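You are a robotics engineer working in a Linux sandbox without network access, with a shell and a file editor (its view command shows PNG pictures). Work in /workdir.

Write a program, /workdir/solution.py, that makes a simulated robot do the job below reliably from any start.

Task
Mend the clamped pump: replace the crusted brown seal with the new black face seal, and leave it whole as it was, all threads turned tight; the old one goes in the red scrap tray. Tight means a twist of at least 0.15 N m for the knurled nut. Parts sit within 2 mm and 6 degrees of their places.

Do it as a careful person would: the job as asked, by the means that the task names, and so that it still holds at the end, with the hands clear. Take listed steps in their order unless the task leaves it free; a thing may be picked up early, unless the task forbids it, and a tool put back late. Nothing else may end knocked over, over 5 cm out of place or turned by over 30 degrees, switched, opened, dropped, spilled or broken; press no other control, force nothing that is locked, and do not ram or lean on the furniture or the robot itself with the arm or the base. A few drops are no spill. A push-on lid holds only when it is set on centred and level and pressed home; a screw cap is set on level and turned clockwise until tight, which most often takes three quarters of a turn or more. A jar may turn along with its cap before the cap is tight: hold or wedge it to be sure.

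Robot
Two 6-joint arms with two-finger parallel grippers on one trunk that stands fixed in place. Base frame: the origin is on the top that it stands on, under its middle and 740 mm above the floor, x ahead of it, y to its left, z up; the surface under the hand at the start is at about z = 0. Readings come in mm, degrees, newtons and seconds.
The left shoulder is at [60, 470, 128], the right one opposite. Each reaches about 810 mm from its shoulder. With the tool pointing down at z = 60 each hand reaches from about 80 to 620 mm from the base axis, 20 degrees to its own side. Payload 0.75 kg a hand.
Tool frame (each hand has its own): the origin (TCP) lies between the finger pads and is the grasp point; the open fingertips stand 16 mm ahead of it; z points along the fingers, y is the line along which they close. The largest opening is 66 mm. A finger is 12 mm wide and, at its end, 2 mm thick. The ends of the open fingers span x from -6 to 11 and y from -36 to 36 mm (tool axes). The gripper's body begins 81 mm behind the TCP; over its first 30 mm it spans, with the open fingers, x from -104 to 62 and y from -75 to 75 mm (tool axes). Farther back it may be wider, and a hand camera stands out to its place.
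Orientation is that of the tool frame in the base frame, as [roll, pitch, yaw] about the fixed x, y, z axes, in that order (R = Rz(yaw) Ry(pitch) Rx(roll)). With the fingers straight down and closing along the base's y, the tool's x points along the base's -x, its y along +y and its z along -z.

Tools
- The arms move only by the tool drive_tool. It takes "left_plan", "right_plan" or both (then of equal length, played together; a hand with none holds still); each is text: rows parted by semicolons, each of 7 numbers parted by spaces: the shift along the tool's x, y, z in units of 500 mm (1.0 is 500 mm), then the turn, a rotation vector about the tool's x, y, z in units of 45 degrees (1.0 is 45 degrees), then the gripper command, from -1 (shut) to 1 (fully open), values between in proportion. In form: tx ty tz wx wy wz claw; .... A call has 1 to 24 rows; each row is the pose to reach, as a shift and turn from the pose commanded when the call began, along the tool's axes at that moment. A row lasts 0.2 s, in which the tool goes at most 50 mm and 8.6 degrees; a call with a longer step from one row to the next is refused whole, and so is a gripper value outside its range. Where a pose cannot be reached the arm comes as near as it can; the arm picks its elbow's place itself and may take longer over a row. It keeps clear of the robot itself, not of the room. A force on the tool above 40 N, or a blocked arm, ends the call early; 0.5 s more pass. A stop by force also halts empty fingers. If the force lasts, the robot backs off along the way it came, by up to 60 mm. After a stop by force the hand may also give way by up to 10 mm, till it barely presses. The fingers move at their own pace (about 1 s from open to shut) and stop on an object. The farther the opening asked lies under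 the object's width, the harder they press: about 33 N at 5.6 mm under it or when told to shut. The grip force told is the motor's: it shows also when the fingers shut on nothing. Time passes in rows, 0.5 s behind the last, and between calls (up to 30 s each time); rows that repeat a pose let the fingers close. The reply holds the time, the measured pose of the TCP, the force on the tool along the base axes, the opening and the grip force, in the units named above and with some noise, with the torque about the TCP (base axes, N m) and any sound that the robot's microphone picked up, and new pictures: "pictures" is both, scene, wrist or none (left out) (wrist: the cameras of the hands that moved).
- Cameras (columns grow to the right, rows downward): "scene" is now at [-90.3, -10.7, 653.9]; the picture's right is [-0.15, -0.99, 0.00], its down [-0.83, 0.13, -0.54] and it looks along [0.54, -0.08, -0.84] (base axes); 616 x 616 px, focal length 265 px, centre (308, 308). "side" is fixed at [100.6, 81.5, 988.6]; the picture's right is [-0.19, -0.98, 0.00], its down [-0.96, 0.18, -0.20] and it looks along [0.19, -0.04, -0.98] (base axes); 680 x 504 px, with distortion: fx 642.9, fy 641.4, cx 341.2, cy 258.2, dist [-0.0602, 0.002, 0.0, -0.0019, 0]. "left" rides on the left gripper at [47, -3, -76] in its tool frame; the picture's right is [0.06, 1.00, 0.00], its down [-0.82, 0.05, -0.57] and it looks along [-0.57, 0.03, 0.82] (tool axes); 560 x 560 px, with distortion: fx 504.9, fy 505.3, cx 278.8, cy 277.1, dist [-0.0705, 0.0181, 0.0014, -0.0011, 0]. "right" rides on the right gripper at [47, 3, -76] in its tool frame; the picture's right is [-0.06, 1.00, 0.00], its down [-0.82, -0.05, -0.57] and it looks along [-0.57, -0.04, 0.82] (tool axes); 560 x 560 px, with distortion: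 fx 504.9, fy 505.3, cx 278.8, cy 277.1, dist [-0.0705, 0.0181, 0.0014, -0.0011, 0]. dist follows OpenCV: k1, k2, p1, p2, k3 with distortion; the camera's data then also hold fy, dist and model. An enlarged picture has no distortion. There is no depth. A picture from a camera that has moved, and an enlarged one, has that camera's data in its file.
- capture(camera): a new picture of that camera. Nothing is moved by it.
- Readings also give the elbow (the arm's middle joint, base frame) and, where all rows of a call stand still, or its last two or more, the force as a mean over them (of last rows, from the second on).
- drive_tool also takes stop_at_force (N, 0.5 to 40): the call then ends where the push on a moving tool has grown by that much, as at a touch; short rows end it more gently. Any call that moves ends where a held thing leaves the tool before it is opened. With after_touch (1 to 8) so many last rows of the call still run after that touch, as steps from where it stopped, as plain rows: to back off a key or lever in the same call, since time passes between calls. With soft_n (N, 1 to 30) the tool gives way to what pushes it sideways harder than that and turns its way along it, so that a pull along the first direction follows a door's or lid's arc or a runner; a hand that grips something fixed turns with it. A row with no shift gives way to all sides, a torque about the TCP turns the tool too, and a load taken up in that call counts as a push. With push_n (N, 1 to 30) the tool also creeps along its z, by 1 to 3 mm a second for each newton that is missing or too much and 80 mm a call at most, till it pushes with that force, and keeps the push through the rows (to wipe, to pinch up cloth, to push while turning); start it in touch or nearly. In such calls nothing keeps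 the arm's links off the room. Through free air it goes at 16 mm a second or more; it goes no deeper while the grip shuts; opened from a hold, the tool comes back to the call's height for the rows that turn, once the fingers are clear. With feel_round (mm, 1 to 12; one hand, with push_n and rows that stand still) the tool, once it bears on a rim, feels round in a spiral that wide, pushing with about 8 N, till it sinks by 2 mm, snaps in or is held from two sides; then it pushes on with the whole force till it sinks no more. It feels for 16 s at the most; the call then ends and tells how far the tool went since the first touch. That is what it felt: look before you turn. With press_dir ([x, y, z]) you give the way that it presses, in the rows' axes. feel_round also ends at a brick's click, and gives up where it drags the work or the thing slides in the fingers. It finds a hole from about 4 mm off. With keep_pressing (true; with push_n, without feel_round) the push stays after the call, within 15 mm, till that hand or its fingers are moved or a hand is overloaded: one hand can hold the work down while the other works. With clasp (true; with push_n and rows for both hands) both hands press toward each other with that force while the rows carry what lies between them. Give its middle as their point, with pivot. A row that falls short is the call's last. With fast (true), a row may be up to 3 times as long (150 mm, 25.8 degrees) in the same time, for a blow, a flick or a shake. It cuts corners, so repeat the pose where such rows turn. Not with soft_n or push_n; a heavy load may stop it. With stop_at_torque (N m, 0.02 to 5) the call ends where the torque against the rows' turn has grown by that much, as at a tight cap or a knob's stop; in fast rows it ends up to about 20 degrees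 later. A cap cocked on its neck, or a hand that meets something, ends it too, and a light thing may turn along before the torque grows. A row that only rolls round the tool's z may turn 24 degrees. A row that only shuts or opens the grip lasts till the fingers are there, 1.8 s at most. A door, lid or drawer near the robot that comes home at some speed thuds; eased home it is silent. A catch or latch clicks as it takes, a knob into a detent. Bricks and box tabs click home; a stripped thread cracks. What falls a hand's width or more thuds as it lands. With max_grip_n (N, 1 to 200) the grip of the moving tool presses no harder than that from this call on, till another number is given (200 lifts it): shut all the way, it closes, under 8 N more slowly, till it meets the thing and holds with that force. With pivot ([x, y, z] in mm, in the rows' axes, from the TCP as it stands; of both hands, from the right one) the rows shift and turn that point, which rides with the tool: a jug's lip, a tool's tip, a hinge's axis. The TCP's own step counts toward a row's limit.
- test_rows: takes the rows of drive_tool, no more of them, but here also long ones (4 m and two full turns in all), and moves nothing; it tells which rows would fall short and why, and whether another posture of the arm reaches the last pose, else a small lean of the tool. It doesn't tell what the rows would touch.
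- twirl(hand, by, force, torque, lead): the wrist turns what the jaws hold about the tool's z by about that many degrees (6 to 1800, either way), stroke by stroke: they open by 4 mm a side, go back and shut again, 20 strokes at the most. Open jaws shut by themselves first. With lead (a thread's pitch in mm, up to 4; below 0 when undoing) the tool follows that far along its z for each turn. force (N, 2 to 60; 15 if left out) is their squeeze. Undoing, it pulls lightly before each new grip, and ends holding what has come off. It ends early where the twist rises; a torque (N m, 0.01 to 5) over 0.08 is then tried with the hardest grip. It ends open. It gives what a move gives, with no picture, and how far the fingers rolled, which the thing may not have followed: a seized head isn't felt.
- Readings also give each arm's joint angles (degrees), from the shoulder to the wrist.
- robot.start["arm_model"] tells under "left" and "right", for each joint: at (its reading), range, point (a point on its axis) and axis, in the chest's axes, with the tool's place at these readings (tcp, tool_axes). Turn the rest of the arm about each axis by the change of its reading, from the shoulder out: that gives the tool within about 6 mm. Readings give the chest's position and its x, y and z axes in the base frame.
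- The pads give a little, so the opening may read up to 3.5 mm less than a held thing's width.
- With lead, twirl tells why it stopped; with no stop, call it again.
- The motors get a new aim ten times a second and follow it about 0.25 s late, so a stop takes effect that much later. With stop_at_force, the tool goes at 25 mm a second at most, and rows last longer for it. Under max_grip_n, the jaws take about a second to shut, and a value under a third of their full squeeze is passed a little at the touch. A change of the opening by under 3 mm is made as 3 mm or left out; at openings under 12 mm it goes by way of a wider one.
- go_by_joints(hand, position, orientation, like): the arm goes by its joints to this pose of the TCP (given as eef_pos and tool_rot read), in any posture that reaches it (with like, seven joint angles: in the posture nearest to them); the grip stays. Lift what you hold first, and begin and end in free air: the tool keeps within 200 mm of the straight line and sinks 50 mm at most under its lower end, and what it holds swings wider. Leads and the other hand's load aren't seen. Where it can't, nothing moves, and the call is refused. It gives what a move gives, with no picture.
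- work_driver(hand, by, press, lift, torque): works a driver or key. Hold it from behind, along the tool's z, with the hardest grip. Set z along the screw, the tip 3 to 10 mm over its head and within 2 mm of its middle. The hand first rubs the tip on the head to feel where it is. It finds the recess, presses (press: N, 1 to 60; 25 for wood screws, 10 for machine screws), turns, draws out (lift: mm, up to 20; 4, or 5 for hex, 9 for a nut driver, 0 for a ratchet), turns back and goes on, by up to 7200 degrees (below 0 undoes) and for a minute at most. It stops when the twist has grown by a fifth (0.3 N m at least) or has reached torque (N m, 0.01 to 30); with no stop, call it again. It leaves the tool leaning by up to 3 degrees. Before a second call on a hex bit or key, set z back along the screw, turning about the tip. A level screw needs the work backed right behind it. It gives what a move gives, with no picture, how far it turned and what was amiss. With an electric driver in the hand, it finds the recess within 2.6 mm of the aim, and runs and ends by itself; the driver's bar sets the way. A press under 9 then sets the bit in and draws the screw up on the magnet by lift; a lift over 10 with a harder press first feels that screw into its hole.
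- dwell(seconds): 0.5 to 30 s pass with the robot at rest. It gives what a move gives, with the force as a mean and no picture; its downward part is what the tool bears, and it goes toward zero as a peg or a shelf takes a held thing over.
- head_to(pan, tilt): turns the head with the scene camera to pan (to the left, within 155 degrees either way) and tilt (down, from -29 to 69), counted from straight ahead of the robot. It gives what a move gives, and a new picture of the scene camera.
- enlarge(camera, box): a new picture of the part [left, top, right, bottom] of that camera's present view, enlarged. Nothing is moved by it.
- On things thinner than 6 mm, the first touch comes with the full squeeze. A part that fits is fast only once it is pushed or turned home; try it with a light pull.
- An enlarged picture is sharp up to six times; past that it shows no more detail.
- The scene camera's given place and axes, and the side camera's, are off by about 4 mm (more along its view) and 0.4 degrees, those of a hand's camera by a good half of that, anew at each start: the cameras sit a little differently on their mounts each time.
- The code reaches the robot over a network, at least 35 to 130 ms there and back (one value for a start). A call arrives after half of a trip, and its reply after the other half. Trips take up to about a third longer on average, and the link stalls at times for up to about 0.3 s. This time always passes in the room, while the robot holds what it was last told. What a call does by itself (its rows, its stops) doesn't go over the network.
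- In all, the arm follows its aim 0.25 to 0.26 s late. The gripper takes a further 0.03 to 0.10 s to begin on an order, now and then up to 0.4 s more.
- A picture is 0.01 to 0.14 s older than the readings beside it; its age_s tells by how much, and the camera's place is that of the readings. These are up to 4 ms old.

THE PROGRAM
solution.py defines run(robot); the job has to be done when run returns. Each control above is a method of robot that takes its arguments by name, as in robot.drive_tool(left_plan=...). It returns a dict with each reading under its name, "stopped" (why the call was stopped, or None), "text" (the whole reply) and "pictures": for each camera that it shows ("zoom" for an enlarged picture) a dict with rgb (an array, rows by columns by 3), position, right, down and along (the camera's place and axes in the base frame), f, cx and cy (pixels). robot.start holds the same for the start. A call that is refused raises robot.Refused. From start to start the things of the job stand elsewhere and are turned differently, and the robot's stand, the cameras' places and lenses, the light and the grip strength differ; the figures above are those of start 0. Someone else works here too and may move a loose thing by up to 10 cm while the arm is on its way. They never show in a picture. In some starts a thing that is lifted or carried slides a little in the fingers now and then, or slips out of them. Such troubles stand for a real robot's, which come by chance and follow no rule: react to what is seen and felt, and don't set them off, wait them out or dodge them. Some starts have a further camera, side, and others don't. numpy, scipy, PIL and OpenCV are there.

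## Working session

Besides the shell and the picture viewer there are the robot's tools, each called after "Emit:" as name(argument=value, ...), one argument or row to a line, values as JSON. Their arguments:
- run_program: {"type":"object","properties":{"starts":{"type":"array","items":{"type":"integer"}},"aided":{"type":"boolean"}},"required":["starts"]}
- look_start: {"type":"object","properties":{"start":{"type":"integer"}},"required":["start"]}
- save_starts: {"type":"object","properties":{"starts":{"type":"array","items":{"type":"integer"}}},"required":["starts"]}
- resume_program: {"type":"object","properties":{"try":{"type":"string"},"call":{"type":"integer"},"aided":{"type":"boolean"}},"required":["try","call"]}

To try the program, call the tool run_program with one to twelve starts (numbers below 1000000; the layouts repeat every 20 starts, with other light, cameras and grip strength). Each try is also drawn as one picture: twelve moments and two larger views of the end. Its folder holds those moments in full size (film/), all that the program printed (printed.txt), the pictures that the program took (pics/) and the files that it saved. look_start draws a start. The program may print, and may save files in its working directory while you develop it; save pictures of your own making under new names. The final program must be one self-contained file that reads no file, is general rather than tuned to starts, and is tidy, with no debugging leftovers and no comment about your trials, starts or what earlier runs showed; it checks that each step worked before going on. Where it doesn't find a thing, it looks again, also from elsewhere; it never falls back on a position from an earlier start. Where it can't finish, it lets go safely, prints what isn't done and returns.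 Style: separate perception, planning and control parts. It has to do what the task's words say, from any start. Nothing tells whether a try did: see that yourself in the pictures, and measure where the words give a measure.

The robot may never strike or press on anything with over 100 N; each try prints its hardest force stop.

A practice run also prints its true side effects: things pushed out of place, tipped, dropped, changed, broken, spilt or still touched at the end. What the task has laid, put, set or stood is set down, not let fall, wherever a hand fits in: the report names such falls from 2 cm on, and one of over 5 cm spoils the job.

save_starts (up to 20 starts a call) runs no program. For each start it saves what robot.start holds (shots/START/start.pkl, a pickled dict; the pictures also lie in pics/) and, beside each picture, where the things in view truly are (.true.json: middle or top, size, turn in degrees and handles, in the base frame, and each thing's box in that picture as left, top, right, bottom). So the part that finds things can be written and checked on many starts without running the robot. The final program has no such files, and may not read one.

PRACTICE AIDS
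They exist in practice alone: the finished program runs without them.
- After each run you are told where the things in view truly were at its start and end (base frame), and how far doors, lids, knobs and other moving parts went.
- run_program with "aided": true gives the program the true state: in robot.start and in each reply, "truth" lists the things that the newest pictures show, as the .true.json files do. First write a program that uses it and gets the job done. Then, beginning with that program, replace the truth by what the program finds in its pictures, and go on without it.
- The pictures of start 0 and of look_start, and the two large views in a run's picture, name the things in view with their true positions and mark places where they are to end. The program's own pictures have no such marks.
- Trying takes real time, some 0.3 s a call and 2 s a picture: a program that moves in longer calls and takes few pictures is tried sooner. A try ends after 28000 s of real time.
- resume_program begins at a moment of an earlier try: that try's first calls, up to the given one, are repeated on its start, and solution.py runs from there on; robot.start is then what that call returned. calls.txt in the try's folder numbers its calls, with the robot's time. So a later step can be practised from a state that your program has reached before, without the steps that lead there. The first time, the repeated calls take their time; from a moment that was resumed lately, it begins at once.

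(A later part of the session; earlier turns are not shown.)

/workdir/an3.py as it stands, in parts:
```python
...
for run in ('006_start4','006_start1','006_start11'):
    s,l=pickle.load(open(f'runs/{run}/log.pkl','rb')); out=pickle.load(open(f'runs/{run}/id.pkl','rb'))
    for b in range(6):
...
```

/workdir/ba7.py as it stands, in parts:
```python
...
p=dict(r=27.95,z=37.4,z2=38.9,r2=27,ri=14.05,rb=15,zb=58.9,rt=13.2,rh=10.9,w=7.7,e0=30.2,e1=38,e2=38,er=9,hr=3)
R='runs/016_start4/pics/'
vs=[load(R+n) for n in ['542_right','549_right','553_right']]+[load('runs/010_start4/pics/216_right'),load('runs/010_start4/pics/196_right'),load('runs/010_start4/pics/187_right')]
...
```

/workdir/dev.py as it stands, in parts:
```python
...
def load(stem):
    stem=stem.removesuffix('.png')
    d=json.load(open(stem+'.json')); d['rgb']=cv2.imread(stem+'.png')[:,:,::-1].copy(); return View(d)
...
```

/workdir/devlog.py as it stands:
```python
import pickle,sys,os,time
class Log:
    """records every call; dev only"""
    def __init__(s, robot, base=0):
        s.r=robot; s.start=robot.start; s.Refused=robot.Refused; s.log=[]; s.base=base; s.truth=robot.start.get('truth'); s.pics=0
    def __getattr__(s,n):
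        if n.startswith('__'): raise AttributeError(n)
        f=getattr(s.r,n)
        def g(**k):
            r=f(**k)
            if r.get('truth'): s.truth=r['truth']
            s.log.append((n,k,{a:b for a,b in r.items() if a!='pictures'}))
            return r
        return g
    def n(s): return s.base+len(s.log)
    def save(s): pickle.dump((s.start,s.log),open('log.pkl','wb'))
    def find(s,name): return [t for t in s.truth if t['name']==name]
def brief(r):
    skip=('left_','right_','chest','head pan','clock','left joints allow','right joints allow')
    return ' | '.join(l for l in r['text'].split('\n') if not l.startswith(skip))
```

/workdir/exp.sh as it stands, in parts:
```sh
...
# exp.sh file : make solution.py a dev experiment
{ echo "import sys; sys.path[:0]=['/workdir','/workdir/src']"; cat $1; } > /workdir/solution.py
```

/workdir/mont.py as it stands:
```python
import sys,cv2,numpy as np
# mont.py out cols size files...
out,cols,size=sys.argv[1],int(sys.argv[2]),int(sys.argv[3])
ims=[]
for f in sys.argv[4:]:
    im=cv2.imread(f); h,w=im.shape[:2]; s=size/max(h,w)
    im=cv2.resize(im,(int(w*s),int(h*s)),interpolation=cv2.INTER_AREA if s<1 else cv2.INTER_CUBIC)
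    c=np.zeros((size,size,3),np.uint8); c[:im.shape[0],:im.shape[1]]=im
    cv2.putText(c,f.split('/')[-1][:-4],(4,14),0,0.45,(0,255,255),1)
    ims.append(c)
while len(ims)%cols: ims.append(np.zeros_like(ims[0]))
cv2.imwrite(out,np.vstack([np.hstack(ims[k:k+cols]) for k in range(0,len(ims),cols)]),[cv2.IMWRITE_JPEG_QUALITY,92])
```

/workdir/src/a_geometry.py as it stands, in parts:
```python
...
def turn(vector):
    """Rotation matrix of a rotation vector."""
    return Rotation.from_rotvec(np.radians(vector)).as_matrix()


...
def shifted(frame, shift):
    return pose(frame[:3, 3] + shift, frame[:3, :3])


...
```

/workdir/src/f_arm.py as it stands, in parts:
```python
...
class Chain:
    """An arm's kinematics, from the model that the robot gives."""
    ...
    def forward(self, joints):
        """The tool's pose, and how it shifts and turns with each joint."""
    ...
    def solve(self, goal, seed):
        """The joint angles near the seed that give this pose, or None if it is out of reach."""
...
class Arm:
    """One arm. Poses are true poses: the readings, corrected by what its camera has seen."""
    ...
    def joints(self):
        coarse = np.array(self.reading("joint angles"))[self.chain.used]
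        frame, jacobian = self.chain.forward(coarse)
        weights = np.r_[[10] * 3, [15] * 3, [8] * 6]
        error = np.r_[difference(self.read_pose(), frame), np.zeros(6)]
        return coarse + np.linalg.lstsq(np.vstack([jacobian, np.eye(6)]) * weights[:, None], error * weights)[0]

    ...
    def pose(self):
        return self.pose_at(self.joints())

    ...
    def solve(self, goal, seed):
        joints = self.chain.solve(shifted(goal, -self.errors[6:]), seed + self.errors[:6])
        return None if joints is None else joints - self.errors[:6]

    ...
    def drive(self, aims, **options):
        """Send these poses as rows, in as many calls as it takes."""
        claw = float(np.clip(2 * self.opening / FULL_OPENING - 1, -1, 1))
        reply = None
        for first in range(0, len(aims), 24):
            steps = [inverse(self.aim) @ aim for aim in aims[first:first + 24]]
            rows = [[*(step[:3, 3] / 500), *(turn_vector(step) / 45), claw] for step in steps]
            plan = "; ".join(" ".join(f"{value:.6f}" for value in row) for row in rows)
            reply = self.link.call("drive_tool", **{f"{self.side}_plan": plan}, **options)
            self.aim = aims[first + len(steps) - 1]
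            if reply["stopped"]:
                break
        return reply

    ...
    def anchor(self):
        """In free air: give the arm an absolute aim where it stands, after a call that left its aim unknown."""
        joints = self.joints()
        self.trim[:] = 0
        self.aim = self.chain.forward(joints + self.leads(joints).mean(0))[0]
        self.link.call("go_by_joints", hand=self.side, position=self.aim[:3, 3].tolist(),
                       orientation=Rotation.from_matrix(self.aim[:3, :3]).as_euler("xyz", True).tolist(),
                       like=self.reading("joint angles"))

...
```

Emit:
run_program(
  starts=[20,21,22,23,24,25,26,27,28,29],
  aided=true,
)

```text
start 20: the program ran to its end; ended at 12 s after 10 calls; force stops 0; side effects: none; picture: runs/020_start20/film.png
truly, at the start (base frame, mm): black face seal middle [314.0, 114.0, 6.0], turned -96.0 degrees; pump housing middle [322.0, 0.0, 105.0], turned -90.0 degrees; pump impeller middle [335.0, 0.0, 96.0], turned -90.0 degrees; knurled nut middle [335.0, 46.0, 118.0], turned -90.0 degrees; knurled nut middle [335.0, -46.0, 118.0], turned -90.0 degrees; scrap top [297.0, -130.0, 4.0], turned 158.0 degrees; red scrap tray middle [297.0, -130.0, 14.0], turned 158.0 degrees; leaflet middle [580.0, 52.0, 133.0], turned -100.0 degrees
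truly, at the end (base frame, mm): black face seal middle [314.0, 114.0, 6.0], turned -96.0 degrees; pump housing middle [322.0, 0.0, 105.0], turned -90.0 degrees; pump impeller middle [335.0, 0.0, 96.0], turned -90.0 degrees; knurled nut middle [335.0, 46.0, 118.0], turned -90.0 degrees; knurled nut middle [335.0, -46.0, 118.0], turned -90.0 degrees; scrap top [297.0, -130.0, 4.0], turned 158.0 degrees; red scrap tray middle [297.0, -130.0, 14.0], turned 158.0 degrees
fingers [-3.45 -1.07  0.02  0.05 -0.07  0.36] 1.0
fingers [-0.95  1.09  2.45 -0.26 -0.2  -0.25] 0.9954545454545455

start 21: the program ran to its end; ended at 10 s after 10 calls; force stops 0; side effects: none; picture: runs/020_start21/film.png
truly, at the start (base frame, mm): black face seal middle [212.0, 105.0, 6.0], turned -4.0 degrees; pump housing middle [322.0, -50.0, 105.0], turned -90.0 degrees; pump impeller middle [335.0, -50.0, 96.0], turned -90.0 degrees; knurled nut middle [335.0, -4.0, 118.0], turned -90.0 degrees; knurled nut middle [335.0, -96.0, 118.0], turned -90.0 degrees; scrap top [275.0, -330.0, 4.0], turned -90.0 degrees; red scrap tray middle [275.0, -330.0, 14.0], turned -90.0 degrees; leaflet middle [643.0, -59.0, 133.0], turned -98.0 degrees
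truly, at the end (base frame, mm): black face seal middle [212.0, 105.0, 6.0], turned -4.0 degrees; pump housing middle [322.0, -50.0, 105.0], turned -90.0 degrees; pump impeller middle [335.0, -50.0, 96.0], turned -90.0 degrees; knurled nut middle [335.0, -4.0, 118.0], turned -90.0 degrees; knurled nut middle [335.0, -96.0, 118.0], turned -90.0 degrees; scrap top [275.0, -330.0, 4.0], turned -90.0 degrees; red scrap tray middle [275.0, -330.0, 14.0], turned -90.0 degrees
fingers [-0.37  0.65  0.07  0.17 -0.1   0.32] 1.0
fingers [ 1.5  -0.85 -3.29 -0.37 -0.09 -0.25] 0.9719626168224299

start 22: the program ran to its end; ended at 10 s after 10 calls; force stops 0; side effects: none; picture: runs/020_start22/film.png
truly, at the start (base frame, mm): black face seal middle [341.0, 260.0, 6.0], turned -65.0 degrees; pump housing middle [272.0, 100.0, 105.0], turned -90.0 degrees; pump impeller middle [285.0, 100.0, 96.0], turned -90.0 degrees; knurled nut middle [285.0, 146.0, 118.0], turned -90.0 degrees; knurled nut middle [285.0, 54.0, 118.0], turned -90.0 degrees; scrap top [225.0, -180.0, 4.0], turned -90.0 degrees; parts bin middle [575.0, -460.0, 63.0], turned -93.0 degrees; leaflet middle [536.0, -13.0, 133.0], turned -106.0 degrees; red scrap tray middle [225.0, -180.0, 14.0], turned -90.0 degrees
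truly, at the end (base frame, mm): black face seal middle [341.0, 260.0, 6.0], turned -65.0 degrees; pump housing middle [272.0, 100.0, 105.0], turned -90.0 degrees; pump impeller middle [285.0, 100.0, 96.0], turned -90.0 degrees; knurled nut middle [285.0, 146.0, 118.0], turned -90.0 degrees; knurled nut middle [285.0, 54.0, 118.0], turned -90.0 degrees; scrap top [225.0, -180.0, 4.0], turned -90.0 degrees; red scrap tray middle [225.0, -180.0, 14.0], turned -90.0 degrees; parts bin middle [575.0, -460.0, 63.0], turned -93.0 degrees
fingers [ 2.54 -2.15 -6.63  0.13 -0.    0.1 ] 0.7971698113207547
fingers [-0.32  1.81 -2.54 -0.35 -0.19  0.11] 0.9953917050691244

start 23: the program ran to its end; ended at 8 s after 10 calls; force stops 0; side effects: none; picture: runs/020_start23/film.png
truly, at the start (base frame, mm): black face seal middle [119.0, 171.0, 6.0], turned 10.0 degrees; pump housing middle [322.0, 150.0, 105.0], turned -90.0 degrees; knurled nut middle [335.0, 196.0, 118.0], turned -90.0 degrees; knurled nut middle [335.0, 104.0, 118.0], turned -90.0 degrees; scrap top [275.0, -130.0, 4.0], turned -90.0 degrees; parts bin middle [625.0, -410.0, 63.0], turned -93.0 degrees
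truly, at the end (base frame, mm): black face seal middle [119.0, 171.0, 6.0], turned 10.0 degrees; pump housing middle [322.0, 150.0, 105.0], turned -90.0 degrees; knurled nut middle [335.0, 196.0, 118.0], turned -90.0 degrees; knurled nut middle [335.0, 104.0, 118.0], turned -90.0 degrees; scrap top [275.0, -130.0, 4.0], turned -90.0 degrees; red scrap tray middle [275.0, -130.0, 14.0], turned -90.0 degrees; parts bin middle [625.0, -410.0, 63.0], turned -93.0 degrees
fingers [ 1.47 -1.16 -1.08  0.11 -0.05  0.1 ] 0.9861751152073732
fingers [ 2.08  1.48 -1.95 -0.33 -0.14 -0.11] 0.9907834101382489

start 24: the program ran to its end; ended at 11 s after 10 calls; force stops 0; side effects: none; picture: runs/020_start24/film.png
truly, at the start (base frame, mm): black face seal middle [323.0, 94.0, 6.0], turned -141.0 degrees; pump housing middle [272.0, -50.0, 105.0], turned -90.0 degrees; pump impeller middle [285.0, -50.0, 96.0], turned -90.0 degrees; knurled nut middle [285.0, -4.0, 118.0], turned -90.0 degrees; knurled nut middle [285.0, -96.0, 118.0], turned -90.0 degrees; scrap top [225.0, -330.0, 4.0], turned -90.0 degrees; red scrap tray middle [225.0, -330.0, 14.0], turned -90.0 degrees; leaflet middle [536.0, -167.0, 133.0], turned -94.0 degrees
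truly, at the end (base frame, mm): black face seal middle [323.0, 94.0, 6.0], turned -141.0 degrees; pump housing middle [272.0, -50.0, 105.0], turned -90.0 degrees; pump impeller middle [285.0, -50.0, 96.0], turned -90.0 degrees; knurled nut middle [285.0, -4.0, 118.0], turned -90.0 degrees; knurled nut middle [285.0, -96.0, 118.0], turned -90.0 degrees; scrap top [225.0, -330.0, 4.0], turned -90.0 degrees; red scrap tray middle [225.0, -330.0, 14.0], turned -90.0 degrees; leaflet middle [536.0, -167.0, 133.0], turned -94.0 degrees; hose clip middle [575.0, 510.0, 6.0], turned -20.0 degrees; pipe elbow middle [615.0, 370.0, 24.0], turned -60.0 degrees
fingers [ 1.29  1.94 -2.78  0.26 -0.22  0.09] 1.0
fingers [ 0.2  -2.42 -0.17  0.04 -0.04 -0.04] 0.9769585253456221

start 25: the program ran to its end; ended at 13 s after 10 calls; force stops 0; side effects: none; picture: runs/020_start25/film.png
truly, at the start (base frame, mm): black face seal middle [234.0, 144.0, 6.0], turned 35.0 degrees; pump housing middle [172.0, 0.0, 105.0], turned -90.0 degrees; pump impeller middle [185.0, 0.0, 96.0], turned -90.0 degrees; knurled nut middle [185.0, 46.0, 118.0], turned -90.0 degrees; knurled nut middle [185.0, -46.0, 118.0], turned -90.0 degrees; scrap top [125.0, -280.0, 4.0], turned -90.0 degrees; leaflet middle [393.0, -76.0, 133.0], turned -86.0 degrees; red scrap tray middle [125.0, -280.0, 14.0], turned -90.0 degrees
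truly, at the end (base frame, mm): black face seal middle [234.0, 144.0, 6.0], turned 35.0 degrees; pump housing middle [172.0, 0.0, 105.0], turned -90.0 degrees; pump impeller middle [185.0, 0.0, 96.0], turned -90.0 degrees; knurled nut middle [185.0, 46.0, 118.0], turned -90.0 degrees; knurled nut middle [185.0, -46.0, 118.0], turned -90.0 degrees; scrap top [125.0, -280.0, 4.0], turned -90.0 degrees; red scrap tray middle [125.0, -280.0, 14.0], turned -90.0 degrees; pipe elbow middle [515.0, 420.0, 24.0], turned -60.0 degrees; parts bin middle [475.0, -560.0, 63.0], turned -93.0 degrees; hose clip middle [475.0, 560.0, 6.0], turned -20.0 degrees; leaflet middle [393.0, -76.0, 133.0], turned -86.0 degrees
fingers [ 3.12  2.35 -4.59  0.21 -0.    0.26] 1.0
fingers [ 0.42 -1.56  0.5  -0.23 -0.01 -0.12] 0.9403669724770642

start 26: the program ran to its end; ended at 12 s after 10 calls; force stops 0; side effects: none; picture: runs/020_start26/film.png
truly, at the start (base frame, mm): black face seal middle [118.0, 156.0, 6.0], turned 140.0 degrees; pump housing middle [222.0, 50.0, 105.0], turned -90.0 degrees; pump impeller middle [235.0, 50.0, 96.0], turned -90.0 degrees; knurled nut middle [235.0, 96.0, 118.0], turned -90.0 degrees; knurled nut middle [235.0, 4.0, 118.0], turned -90.0 degrees; scrap top [175.0, -230.0, 4.0], turned -90.0 degrees; leaflet middle [483.0, 3.0, 133.0], turned -104.0 degrees; red scrap tray middle [175.0, -230.0, 14.0], turned -90.0 degrees
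truly, at the end (base frame, mm): black face seal middle [118.0, 156.0, 6.0], turned 140.0 degrees; pump housing middle [222.0, 50.0, 105.0], turned -90.0 degrees; pump impeller middle [235.0, 50.0, 96.0], turned -90.0 degrees; knurled nut middle [235.0, 96.0, 118.0], turned -90.0 degrees; knurled nut middle [235.0, 4.0, 118.0], turned -90.0 degrees; scrap top [175.0, -230.0, 4.0], turned -90.0 degrees; red scrap tray middle [175.0, -230.0, 14.0], turned -90.0 degrees; parts bin middle [525.0, -510.0, 63.0], turned -93.0 degrees; pipe elbow middle [565.0, 470.0, 24.0], turned -60.0 degrees
fingers [-1.99 -0.05  3.89  0.15 -0.01  0.12] 0.990909090909091
fingers [ 1.44 -1.1  -1.48 -0.16 -0.08 -0.14] 1.0

start 27: the program ran to its end; ended at 11 s after 10 calls; force stops 0; side effects: none; picture: runs/020_start27/film.png
truly, at the start (base frame, mm): black face seal middle [148.0, -68.0, 6.0], turned -89.0 degrees; pump housing middle [222.0, 0.0, 105.0], turned -90.0 degrees; pump impeller middle [235.0, 0.0, 96.0], turned -90.0 degrees; knurled nut middle [235.0, 46.0, 118.0], turned -90.0 degrees; knurled nut middle [235.0, -46.0, 118.0], turned -90.0 degrees; scrap top [175.0, -280.0, 4.0], turned -90.0 degrees; leaflet middle [462.0, 97.0, 133.0], turned -79.0 degrees; red scrap tray middle [175.0, -280.0, 14.0], turned -90.0 degrees
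truly, at the end (base frame, mm): black face seal middle [148.0, -68.0, 6.0], turned -89.0 degrees; pump housing middle [222.0, 0.0, 105.0], turned -90.0 degrees; pump impeller middle [235.0, 0.0, 96.0], turned -90.0 degrees; knurled nut middle [235.0, 46.0, 118.0], turned -90.0 degrees; knurled nut middle [235.0, -46.0, 118.0], turned -90.0 degrees; scrap top [175.0, -280.0, 4.0], turned -90.0 degrees; red scrap tray middle [175.0, -280.0, 14.0], turned -90.0 degrees; leaflet middle [462.0, 97.0, 133.0], turned -79.0 degrees; pipe elbow middle [565.0, 420.0, 24.0], turned -60.0 degrees; parts bin middle [525.0, -560.0, 63.0], turned -93.0 degrees; hose clip middle [525.0, 560.0, 6.0], turned -20.0 degrees
fingers [ 0.32  0.54 -3.25  0.38 -0.23  0.07] 1.0
fingers [-0.87 -1.39  1.38 -0.17  0.04 -0.35] 0.9954337899543378

start 28: the program ran to its end; ended at 9 s after 10 calls; force stops 0; side effects: none; picture: runs/020_start28/film.png
truly, at the start (base frame, mm): black face seal middle [353.0, 274.0, 6.0], turned -19.0 degrees; pump housing middle [272.0, 150.0, 105.0], turned -90.0 degrees; pump impeller middle [285.0, 150.0, 96.0], turned -90.0 degrees; knurled nut middle [285.0, 196.0, 118.0], turned -90.0 degrees; knurled nut middle [285.0, 104.0, 118.0], turned -90.0 degrees; scrap top [225.0, -130.0, 4.0], turned -90.0 degrees; leaflet middle [560.0, 110.0, 133.0], turned -72.0 degrees; parts bin middle [575.0, -410.0, 63.0], turned -93.0 degrees
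truly, at the end (base frame, mm): black face seal middle [353.0, 274.0, 6.0], turned -19.0 degrees; pump housing middle [272.0, 150.0, 105.0], turned -90.0 degrees; pump impeller middle [285.0, 150.0, 96.0], turned -90.0 degrees; knurled nut middle [285.0, 196.0, 118.0], turned -90.0 degrees; knurled nut middle [285.0, 104.0, 118.0], turned -90.0 degrees; scrap top [225.0, -130.0, 4.0], turned -90.0 degrees; red scrap tray middle [225.0, -130.0, 14.0], turned -90.0 degrees; parts bin middle [575.0, -410.0, 63.0], turned -93.0 degrees; leaflet middle [560.0, 110.0, 133.0], turned -72.0 degrees
fingers [-1.89  1.61  1.42  0.23  0.08  0.09] 0.9818181818181818
fingers [ 2.55 -0.21  0.99 -0.13 -0.03 -0.19] 1.0

start 29: the program ran to its end; ended at 9 s after 10 calls; force stops 0; side effects: none; picture: runs/020_start29/film.png
truly, at the start (base frame, mm): black face seal middle [113.0, 192.0, 6.0], turned 92.0 degrees; pump housing middle [322.0, 150.0, 105.0], turned -90.0 degrees; knurled nut middle [335.0, 196.0, 118.0], turned -90.0 degrees; knurled nut middle [335.0, 104.0, 118.0], turned -90.0 degrees; scrap top [275.0, -130.0, 4.0], turned -90.0 degrees; leaflet middle [572.0, 215.0, 133.0], turned -94.0 degrees; parts bin middle [625.0, -410.0, 63.0], turned -93.0 degrees
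truly, at the end (base frame, mm): black face seal middle [113.0, 192.0, 6.0], turned 92.0 degrees; pump housing middle [322.0, 150.0, 105.0], turned -90.0 degrees; knurled nut middle [335.0, 196.0, 118.0], turned -90.0 degrees; knurled nut middle [335.0, 104.0, 118.0], turned -90.0 degrees; scrap top [275.0, -130.0, 4.0], turned -90.0 degrees; red scrap tray middle [275.0, -130.0, 14.0], turned -90.0 degrees; leaflet middle [572.0, 215.0, 133.0], turned -94.0 degrees; parts bin middle [625.0, -410.0, 63.0], turned -93.0 degrees
fingers [ 2.59 -2.22 -0.36  0.05 -0.01  0.14] 0.9723502304147466
fingers [ 1.44  1.34 -2.28 -0.24  0.07 -0.16] 1.0
```

```bash
cd /workdir && ls runs/020_start20/pics/*.png; python mont.py v/m.jpg 4 480 $(for s in 20 22 25; do ls runs/020_start$s/pics/*.png | tail -4; done)
```

```text
runs/020_start20/pics/000_left.png
runs/020_start20/pics/000_right.png
runs/020_start20/pics/000_scene.png
runs/020_start20/pics/000_side.png
runs/020_start20/pics/003_left.png
runs/020_start20/pics/007_right.png
runs/020_start20/pics/008_scene.png
runs/020_start20/pics/009_zoom.png
runs/020_start20/pics/010_zoom.png
runs/020_start20/pics/011_zoom.png
```

View /workdir/v/m.jpg

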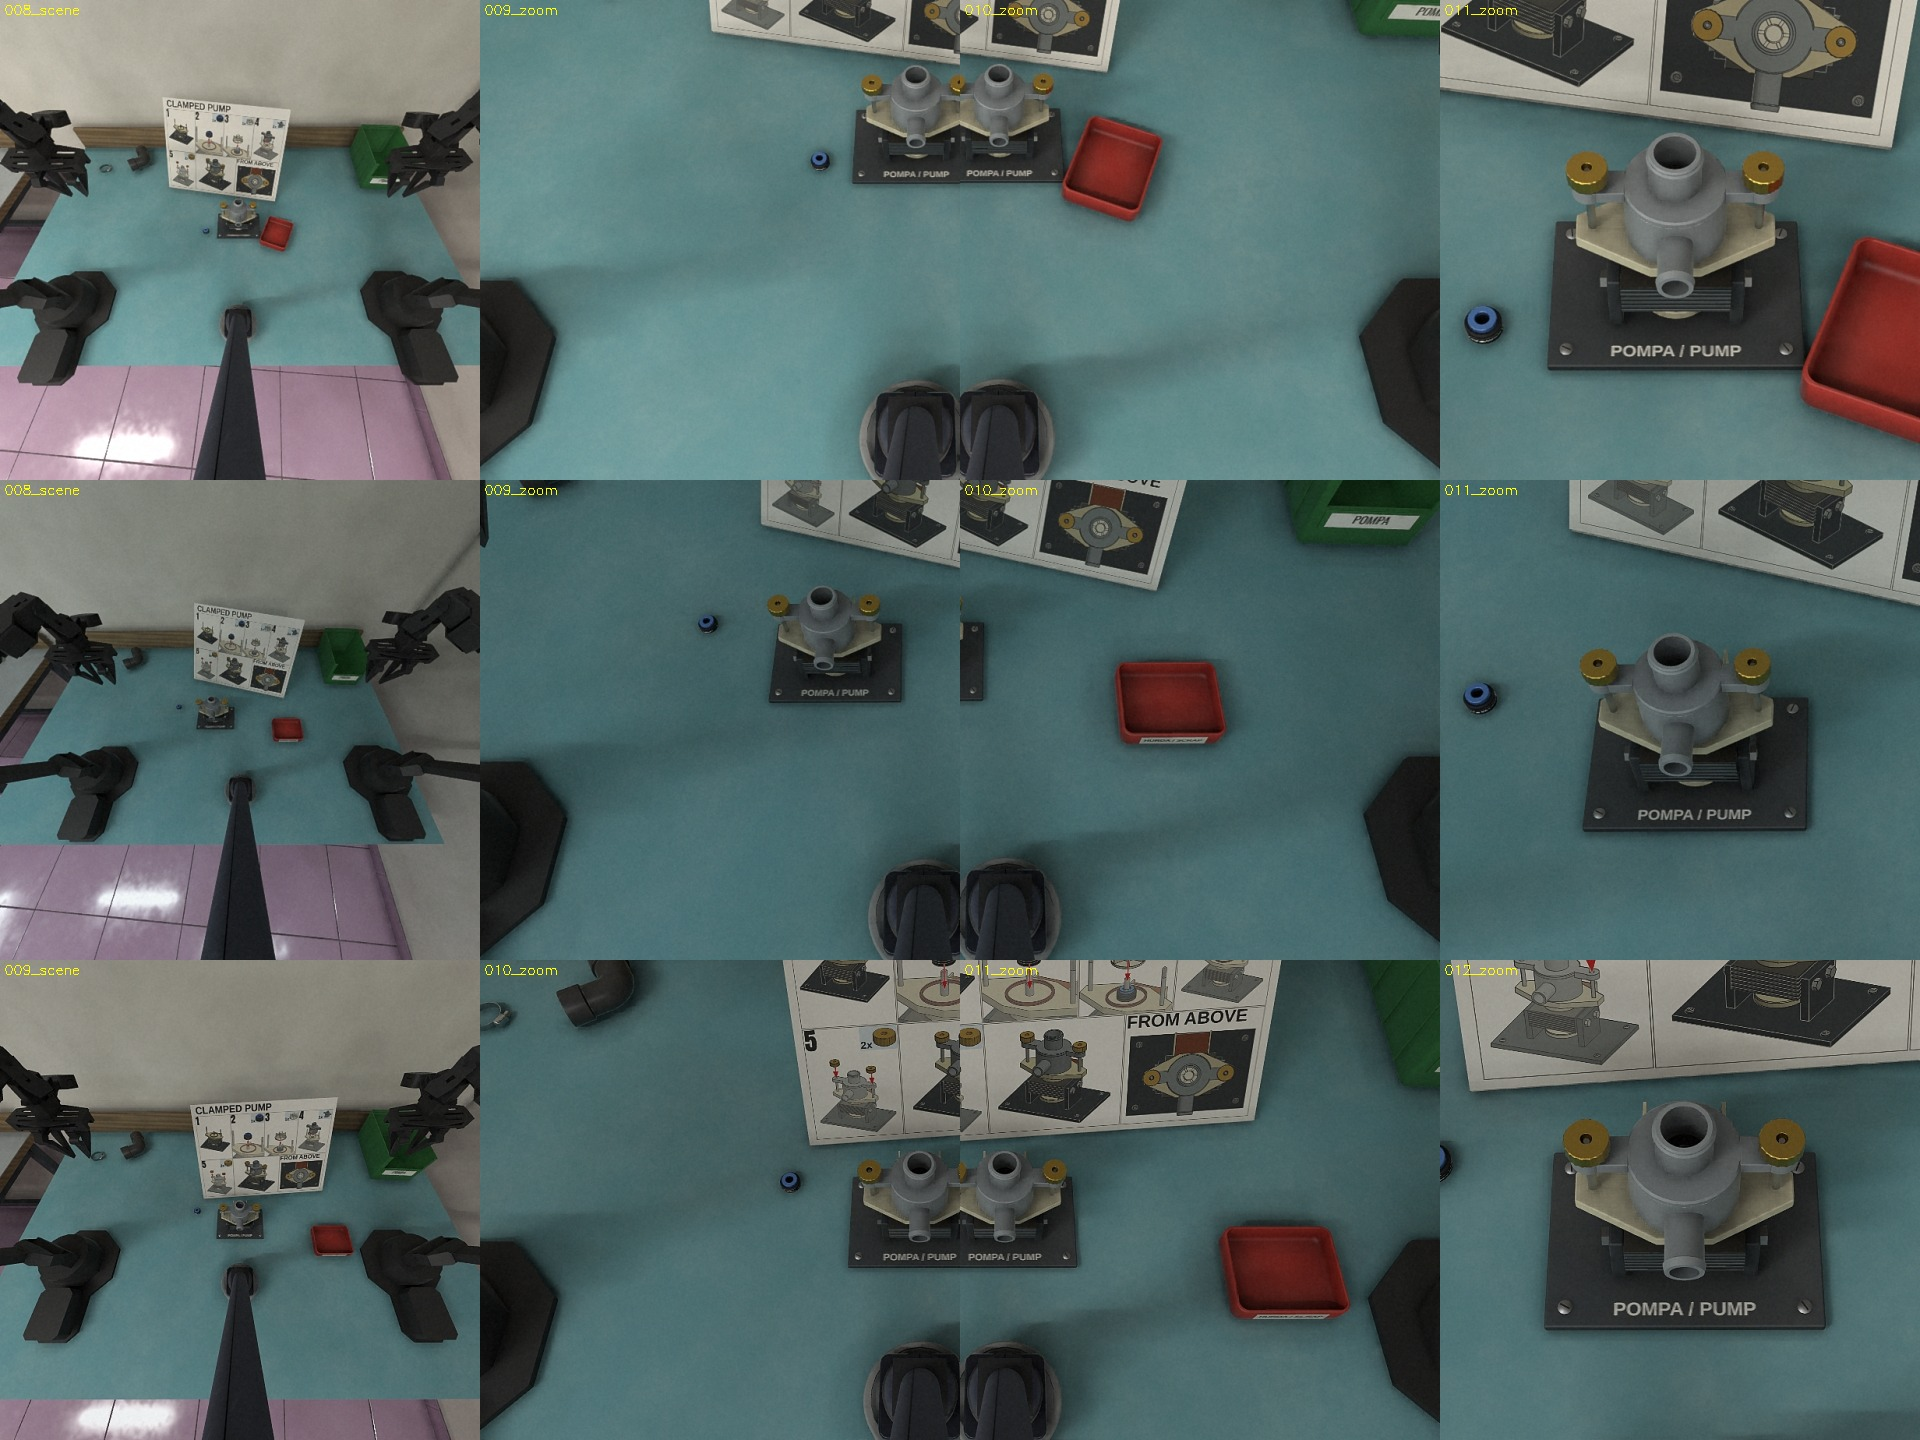

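```bash
cd /workdir && cat > an4.py <<'E'
import sys,pickle,glob,re,collections
sys.path[:0]=['/workdir','/workdir/src']
from f_arm import *
from devlog import brief
np.set_printoptions(precision=3,suppress=True,linewidth=170)
start0=pickle.load(open('runs/010_start4/log.pkl','rb'))[0]
class L: pass
rows=[]
for run in ['014_start4','015_start4','016_start4','017_start4']:
    start,log=pickle.load(open(f'runs/{run}/log.pkl','rb'))
    A=Arm.__new__(Arm); A.side='right'; A.chain=Chain(start0,'right'); A.link=L()
    seq=[]; 
    for n,k,r in log+[('x',{},{})]:
        pl=k.get('right_plan','').split(';')
        if n=='drive_tool' and len(pl)==3 and len(set(p.strip() for p in pl))==1:
            v=np.array(pl[0].split(),float); A.link.readings=r; q=A.joints(); T,J=A.chain.forward(q)
            if not seq: aim=shifted(T,10*Z)
            else: aim=aim@pose(v[:3]*500,turn(v[3:6]*45))
            F=np.array(r.get('right_mean force',r['right_force'])); tau=(J[:3]*57.3/1000).T@F+J[3:].T@np.array(r['right_wrist_torque'])
            seq.append((A.chain.solve(aim,q)-q,tau,F))
        elif seq:
            if len(seq)>6:
                d=np.array([s[0] for s in seq])[-6:]; t=np.array([s[1] for s in seq])[-6:]
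                print(run,'dq',d[-1]-d[0],'dtau',t[-1]-t[0],'deg/Nm',(d[-1]-d[0])[1:3]/(t[-1]-t[0])[1:3])
            seq=[]
print(A.chain.limits, A.chain.points, A.chain.axes, A.chain.tool[:3,3],A.chain.rest)
c=collections.Counter()
for f in glob.glob('runs/*/log.pkl'):
    try: start,log=pickle.load(open(f,'rb'))
    except Exception: continue
    for e in log:
        if e[0] in('drive_tool','go_by_joints'): c[re.sub(r'[-\d.]+','#',brief(e[2]))[:230]]+=1
for k,v in c.most_common(12): print(v,k)
print([k for k in log[-1][2]])
E
python an4.py
```

```text
014_start4 dq [ 0.     0.833  0.544 -0.014 -0.802 -0.07 ] dtau [-0.19  -4.634 -2.198 -0.03   0.73  -0.016] deg/Nm [-0.18  -0.248]
014_start4 dq [-0.003  0.799  0.474  0.043 -0.741  0.054] dtau [-0.16  -4.61  -1.436 -0.058  1.221  0.011] deg/Nm [-0.173 -0.33 ]
015_start4 dq [-0.004  0.095  0.403  0.058 -0.147  0.045] dtau [ 0.395 -0.298 -0.076  0.173  0.14   0.027] deg/Nm [-0.318 -5.33 ]
015_start4 dq [ 0.001  1.123  0.265  0.051 -0.344 -0.005] dtau [-0.083 -4.873 -2.314 -0.076  0.847 -0.021] deg/Nm [-0.23  -0.115]
016_start4 dq [ 0.034  0.684  0.546 -0.011 -0.476 -0.015] dtau [ 0.073 -2.829 -1.358 -0.139  0.552  0.013] deg/Nm [-0.242 -0.402]
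016_start4 dq [-0.012  1.001  0.299 -0.012  0.185 -0.139] dtau [-0.203 -5.112 -5.224  0.102 -1.352 -0.037] deg/Nm [-0.196 -0.057]
017_start4 dq [ 0.013  1.114  0.06  -0.015  0.011 -0.023] dtau [ 0.43  -2.627 -0.708  0.074  0.709 -0.01 ] deg/Nm [-0.424 -0.085]
017_start4 dq [ 0.006  1.194  0.131  0.017 -0.044  0.04 ] dtau [ 0.233 -3.577 -2.03   0.063  0.344 -0.024] deg/Nm [-0.334 -0.065]
[[-175.  175.]
 [-104.   70.]
 [   2.  178.]
 [-175.  175.]
 [-105.  126.]
 [-175.  175.]] [[  60.1 -470.3   80.1]
 [  60.1 -470.3  128.1]
 [ 107.6 -414.9  425.2]
 [ 235.  -266.3  466.3]
 [ 298.7 -192.   486.9]
 [ 297.8 -192.8  382.2]] [[ 0.     0.     1.   ]
 [-0.759  0.651  0.   ]
 [-0.759  0.651  0.   ]
 [ 0.637  0.743  0.206]
 [-0.759  0.651  0.002]
 [-0.009 -0.008 -1.   ]] [ 297.1 -193.5  287.2] [ 49.38   2.58  75.54   0.1  102.53  49.66]
1653 
33 stops so far: #, the hardest at # N
3 stopped in row # (right hand): the held thing left the tool; the commanded pose is now the measured one
2 stopped in row # (right hand): the torque grew by the amount asked; the commanded pose is now the measured one
1 right hand out of reach, approached as far as the arm can: row # (row #: joint # at its end (# is at the shoulder); short by # mm and # degrees)
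1 heard: pop
1 heard: snap
1 left hand out of reach, approached as far as the arm can: row # (row #: the arm is stretched; short by # mm and # degrees)
1 stops so far: #, the hardest at # N | stopped in row # (right hand): the force on the tool passed its limit at # N (the readings are from after the stop); the commanded pose is now the measured one
['stopped', 'text', 'clock', 'left_eef_pos', 'left_tool_rot', 'left_force', 'left_wrist_torque', 'left_gripper_width', 'left_grasp_force', 'left_joint angles', 'left_elbow', 'right_eef_pos', 'right_tool_rot', 'right_force', 'right_wrist_torque', 'right_gripper_width', 'right_grasp_force', 'right_joint angles', 'right_elbow', "right joints allow a turn about the tool's z of", 'chest position', 'chest axes', 'head pan, tilt', 'truth']
```

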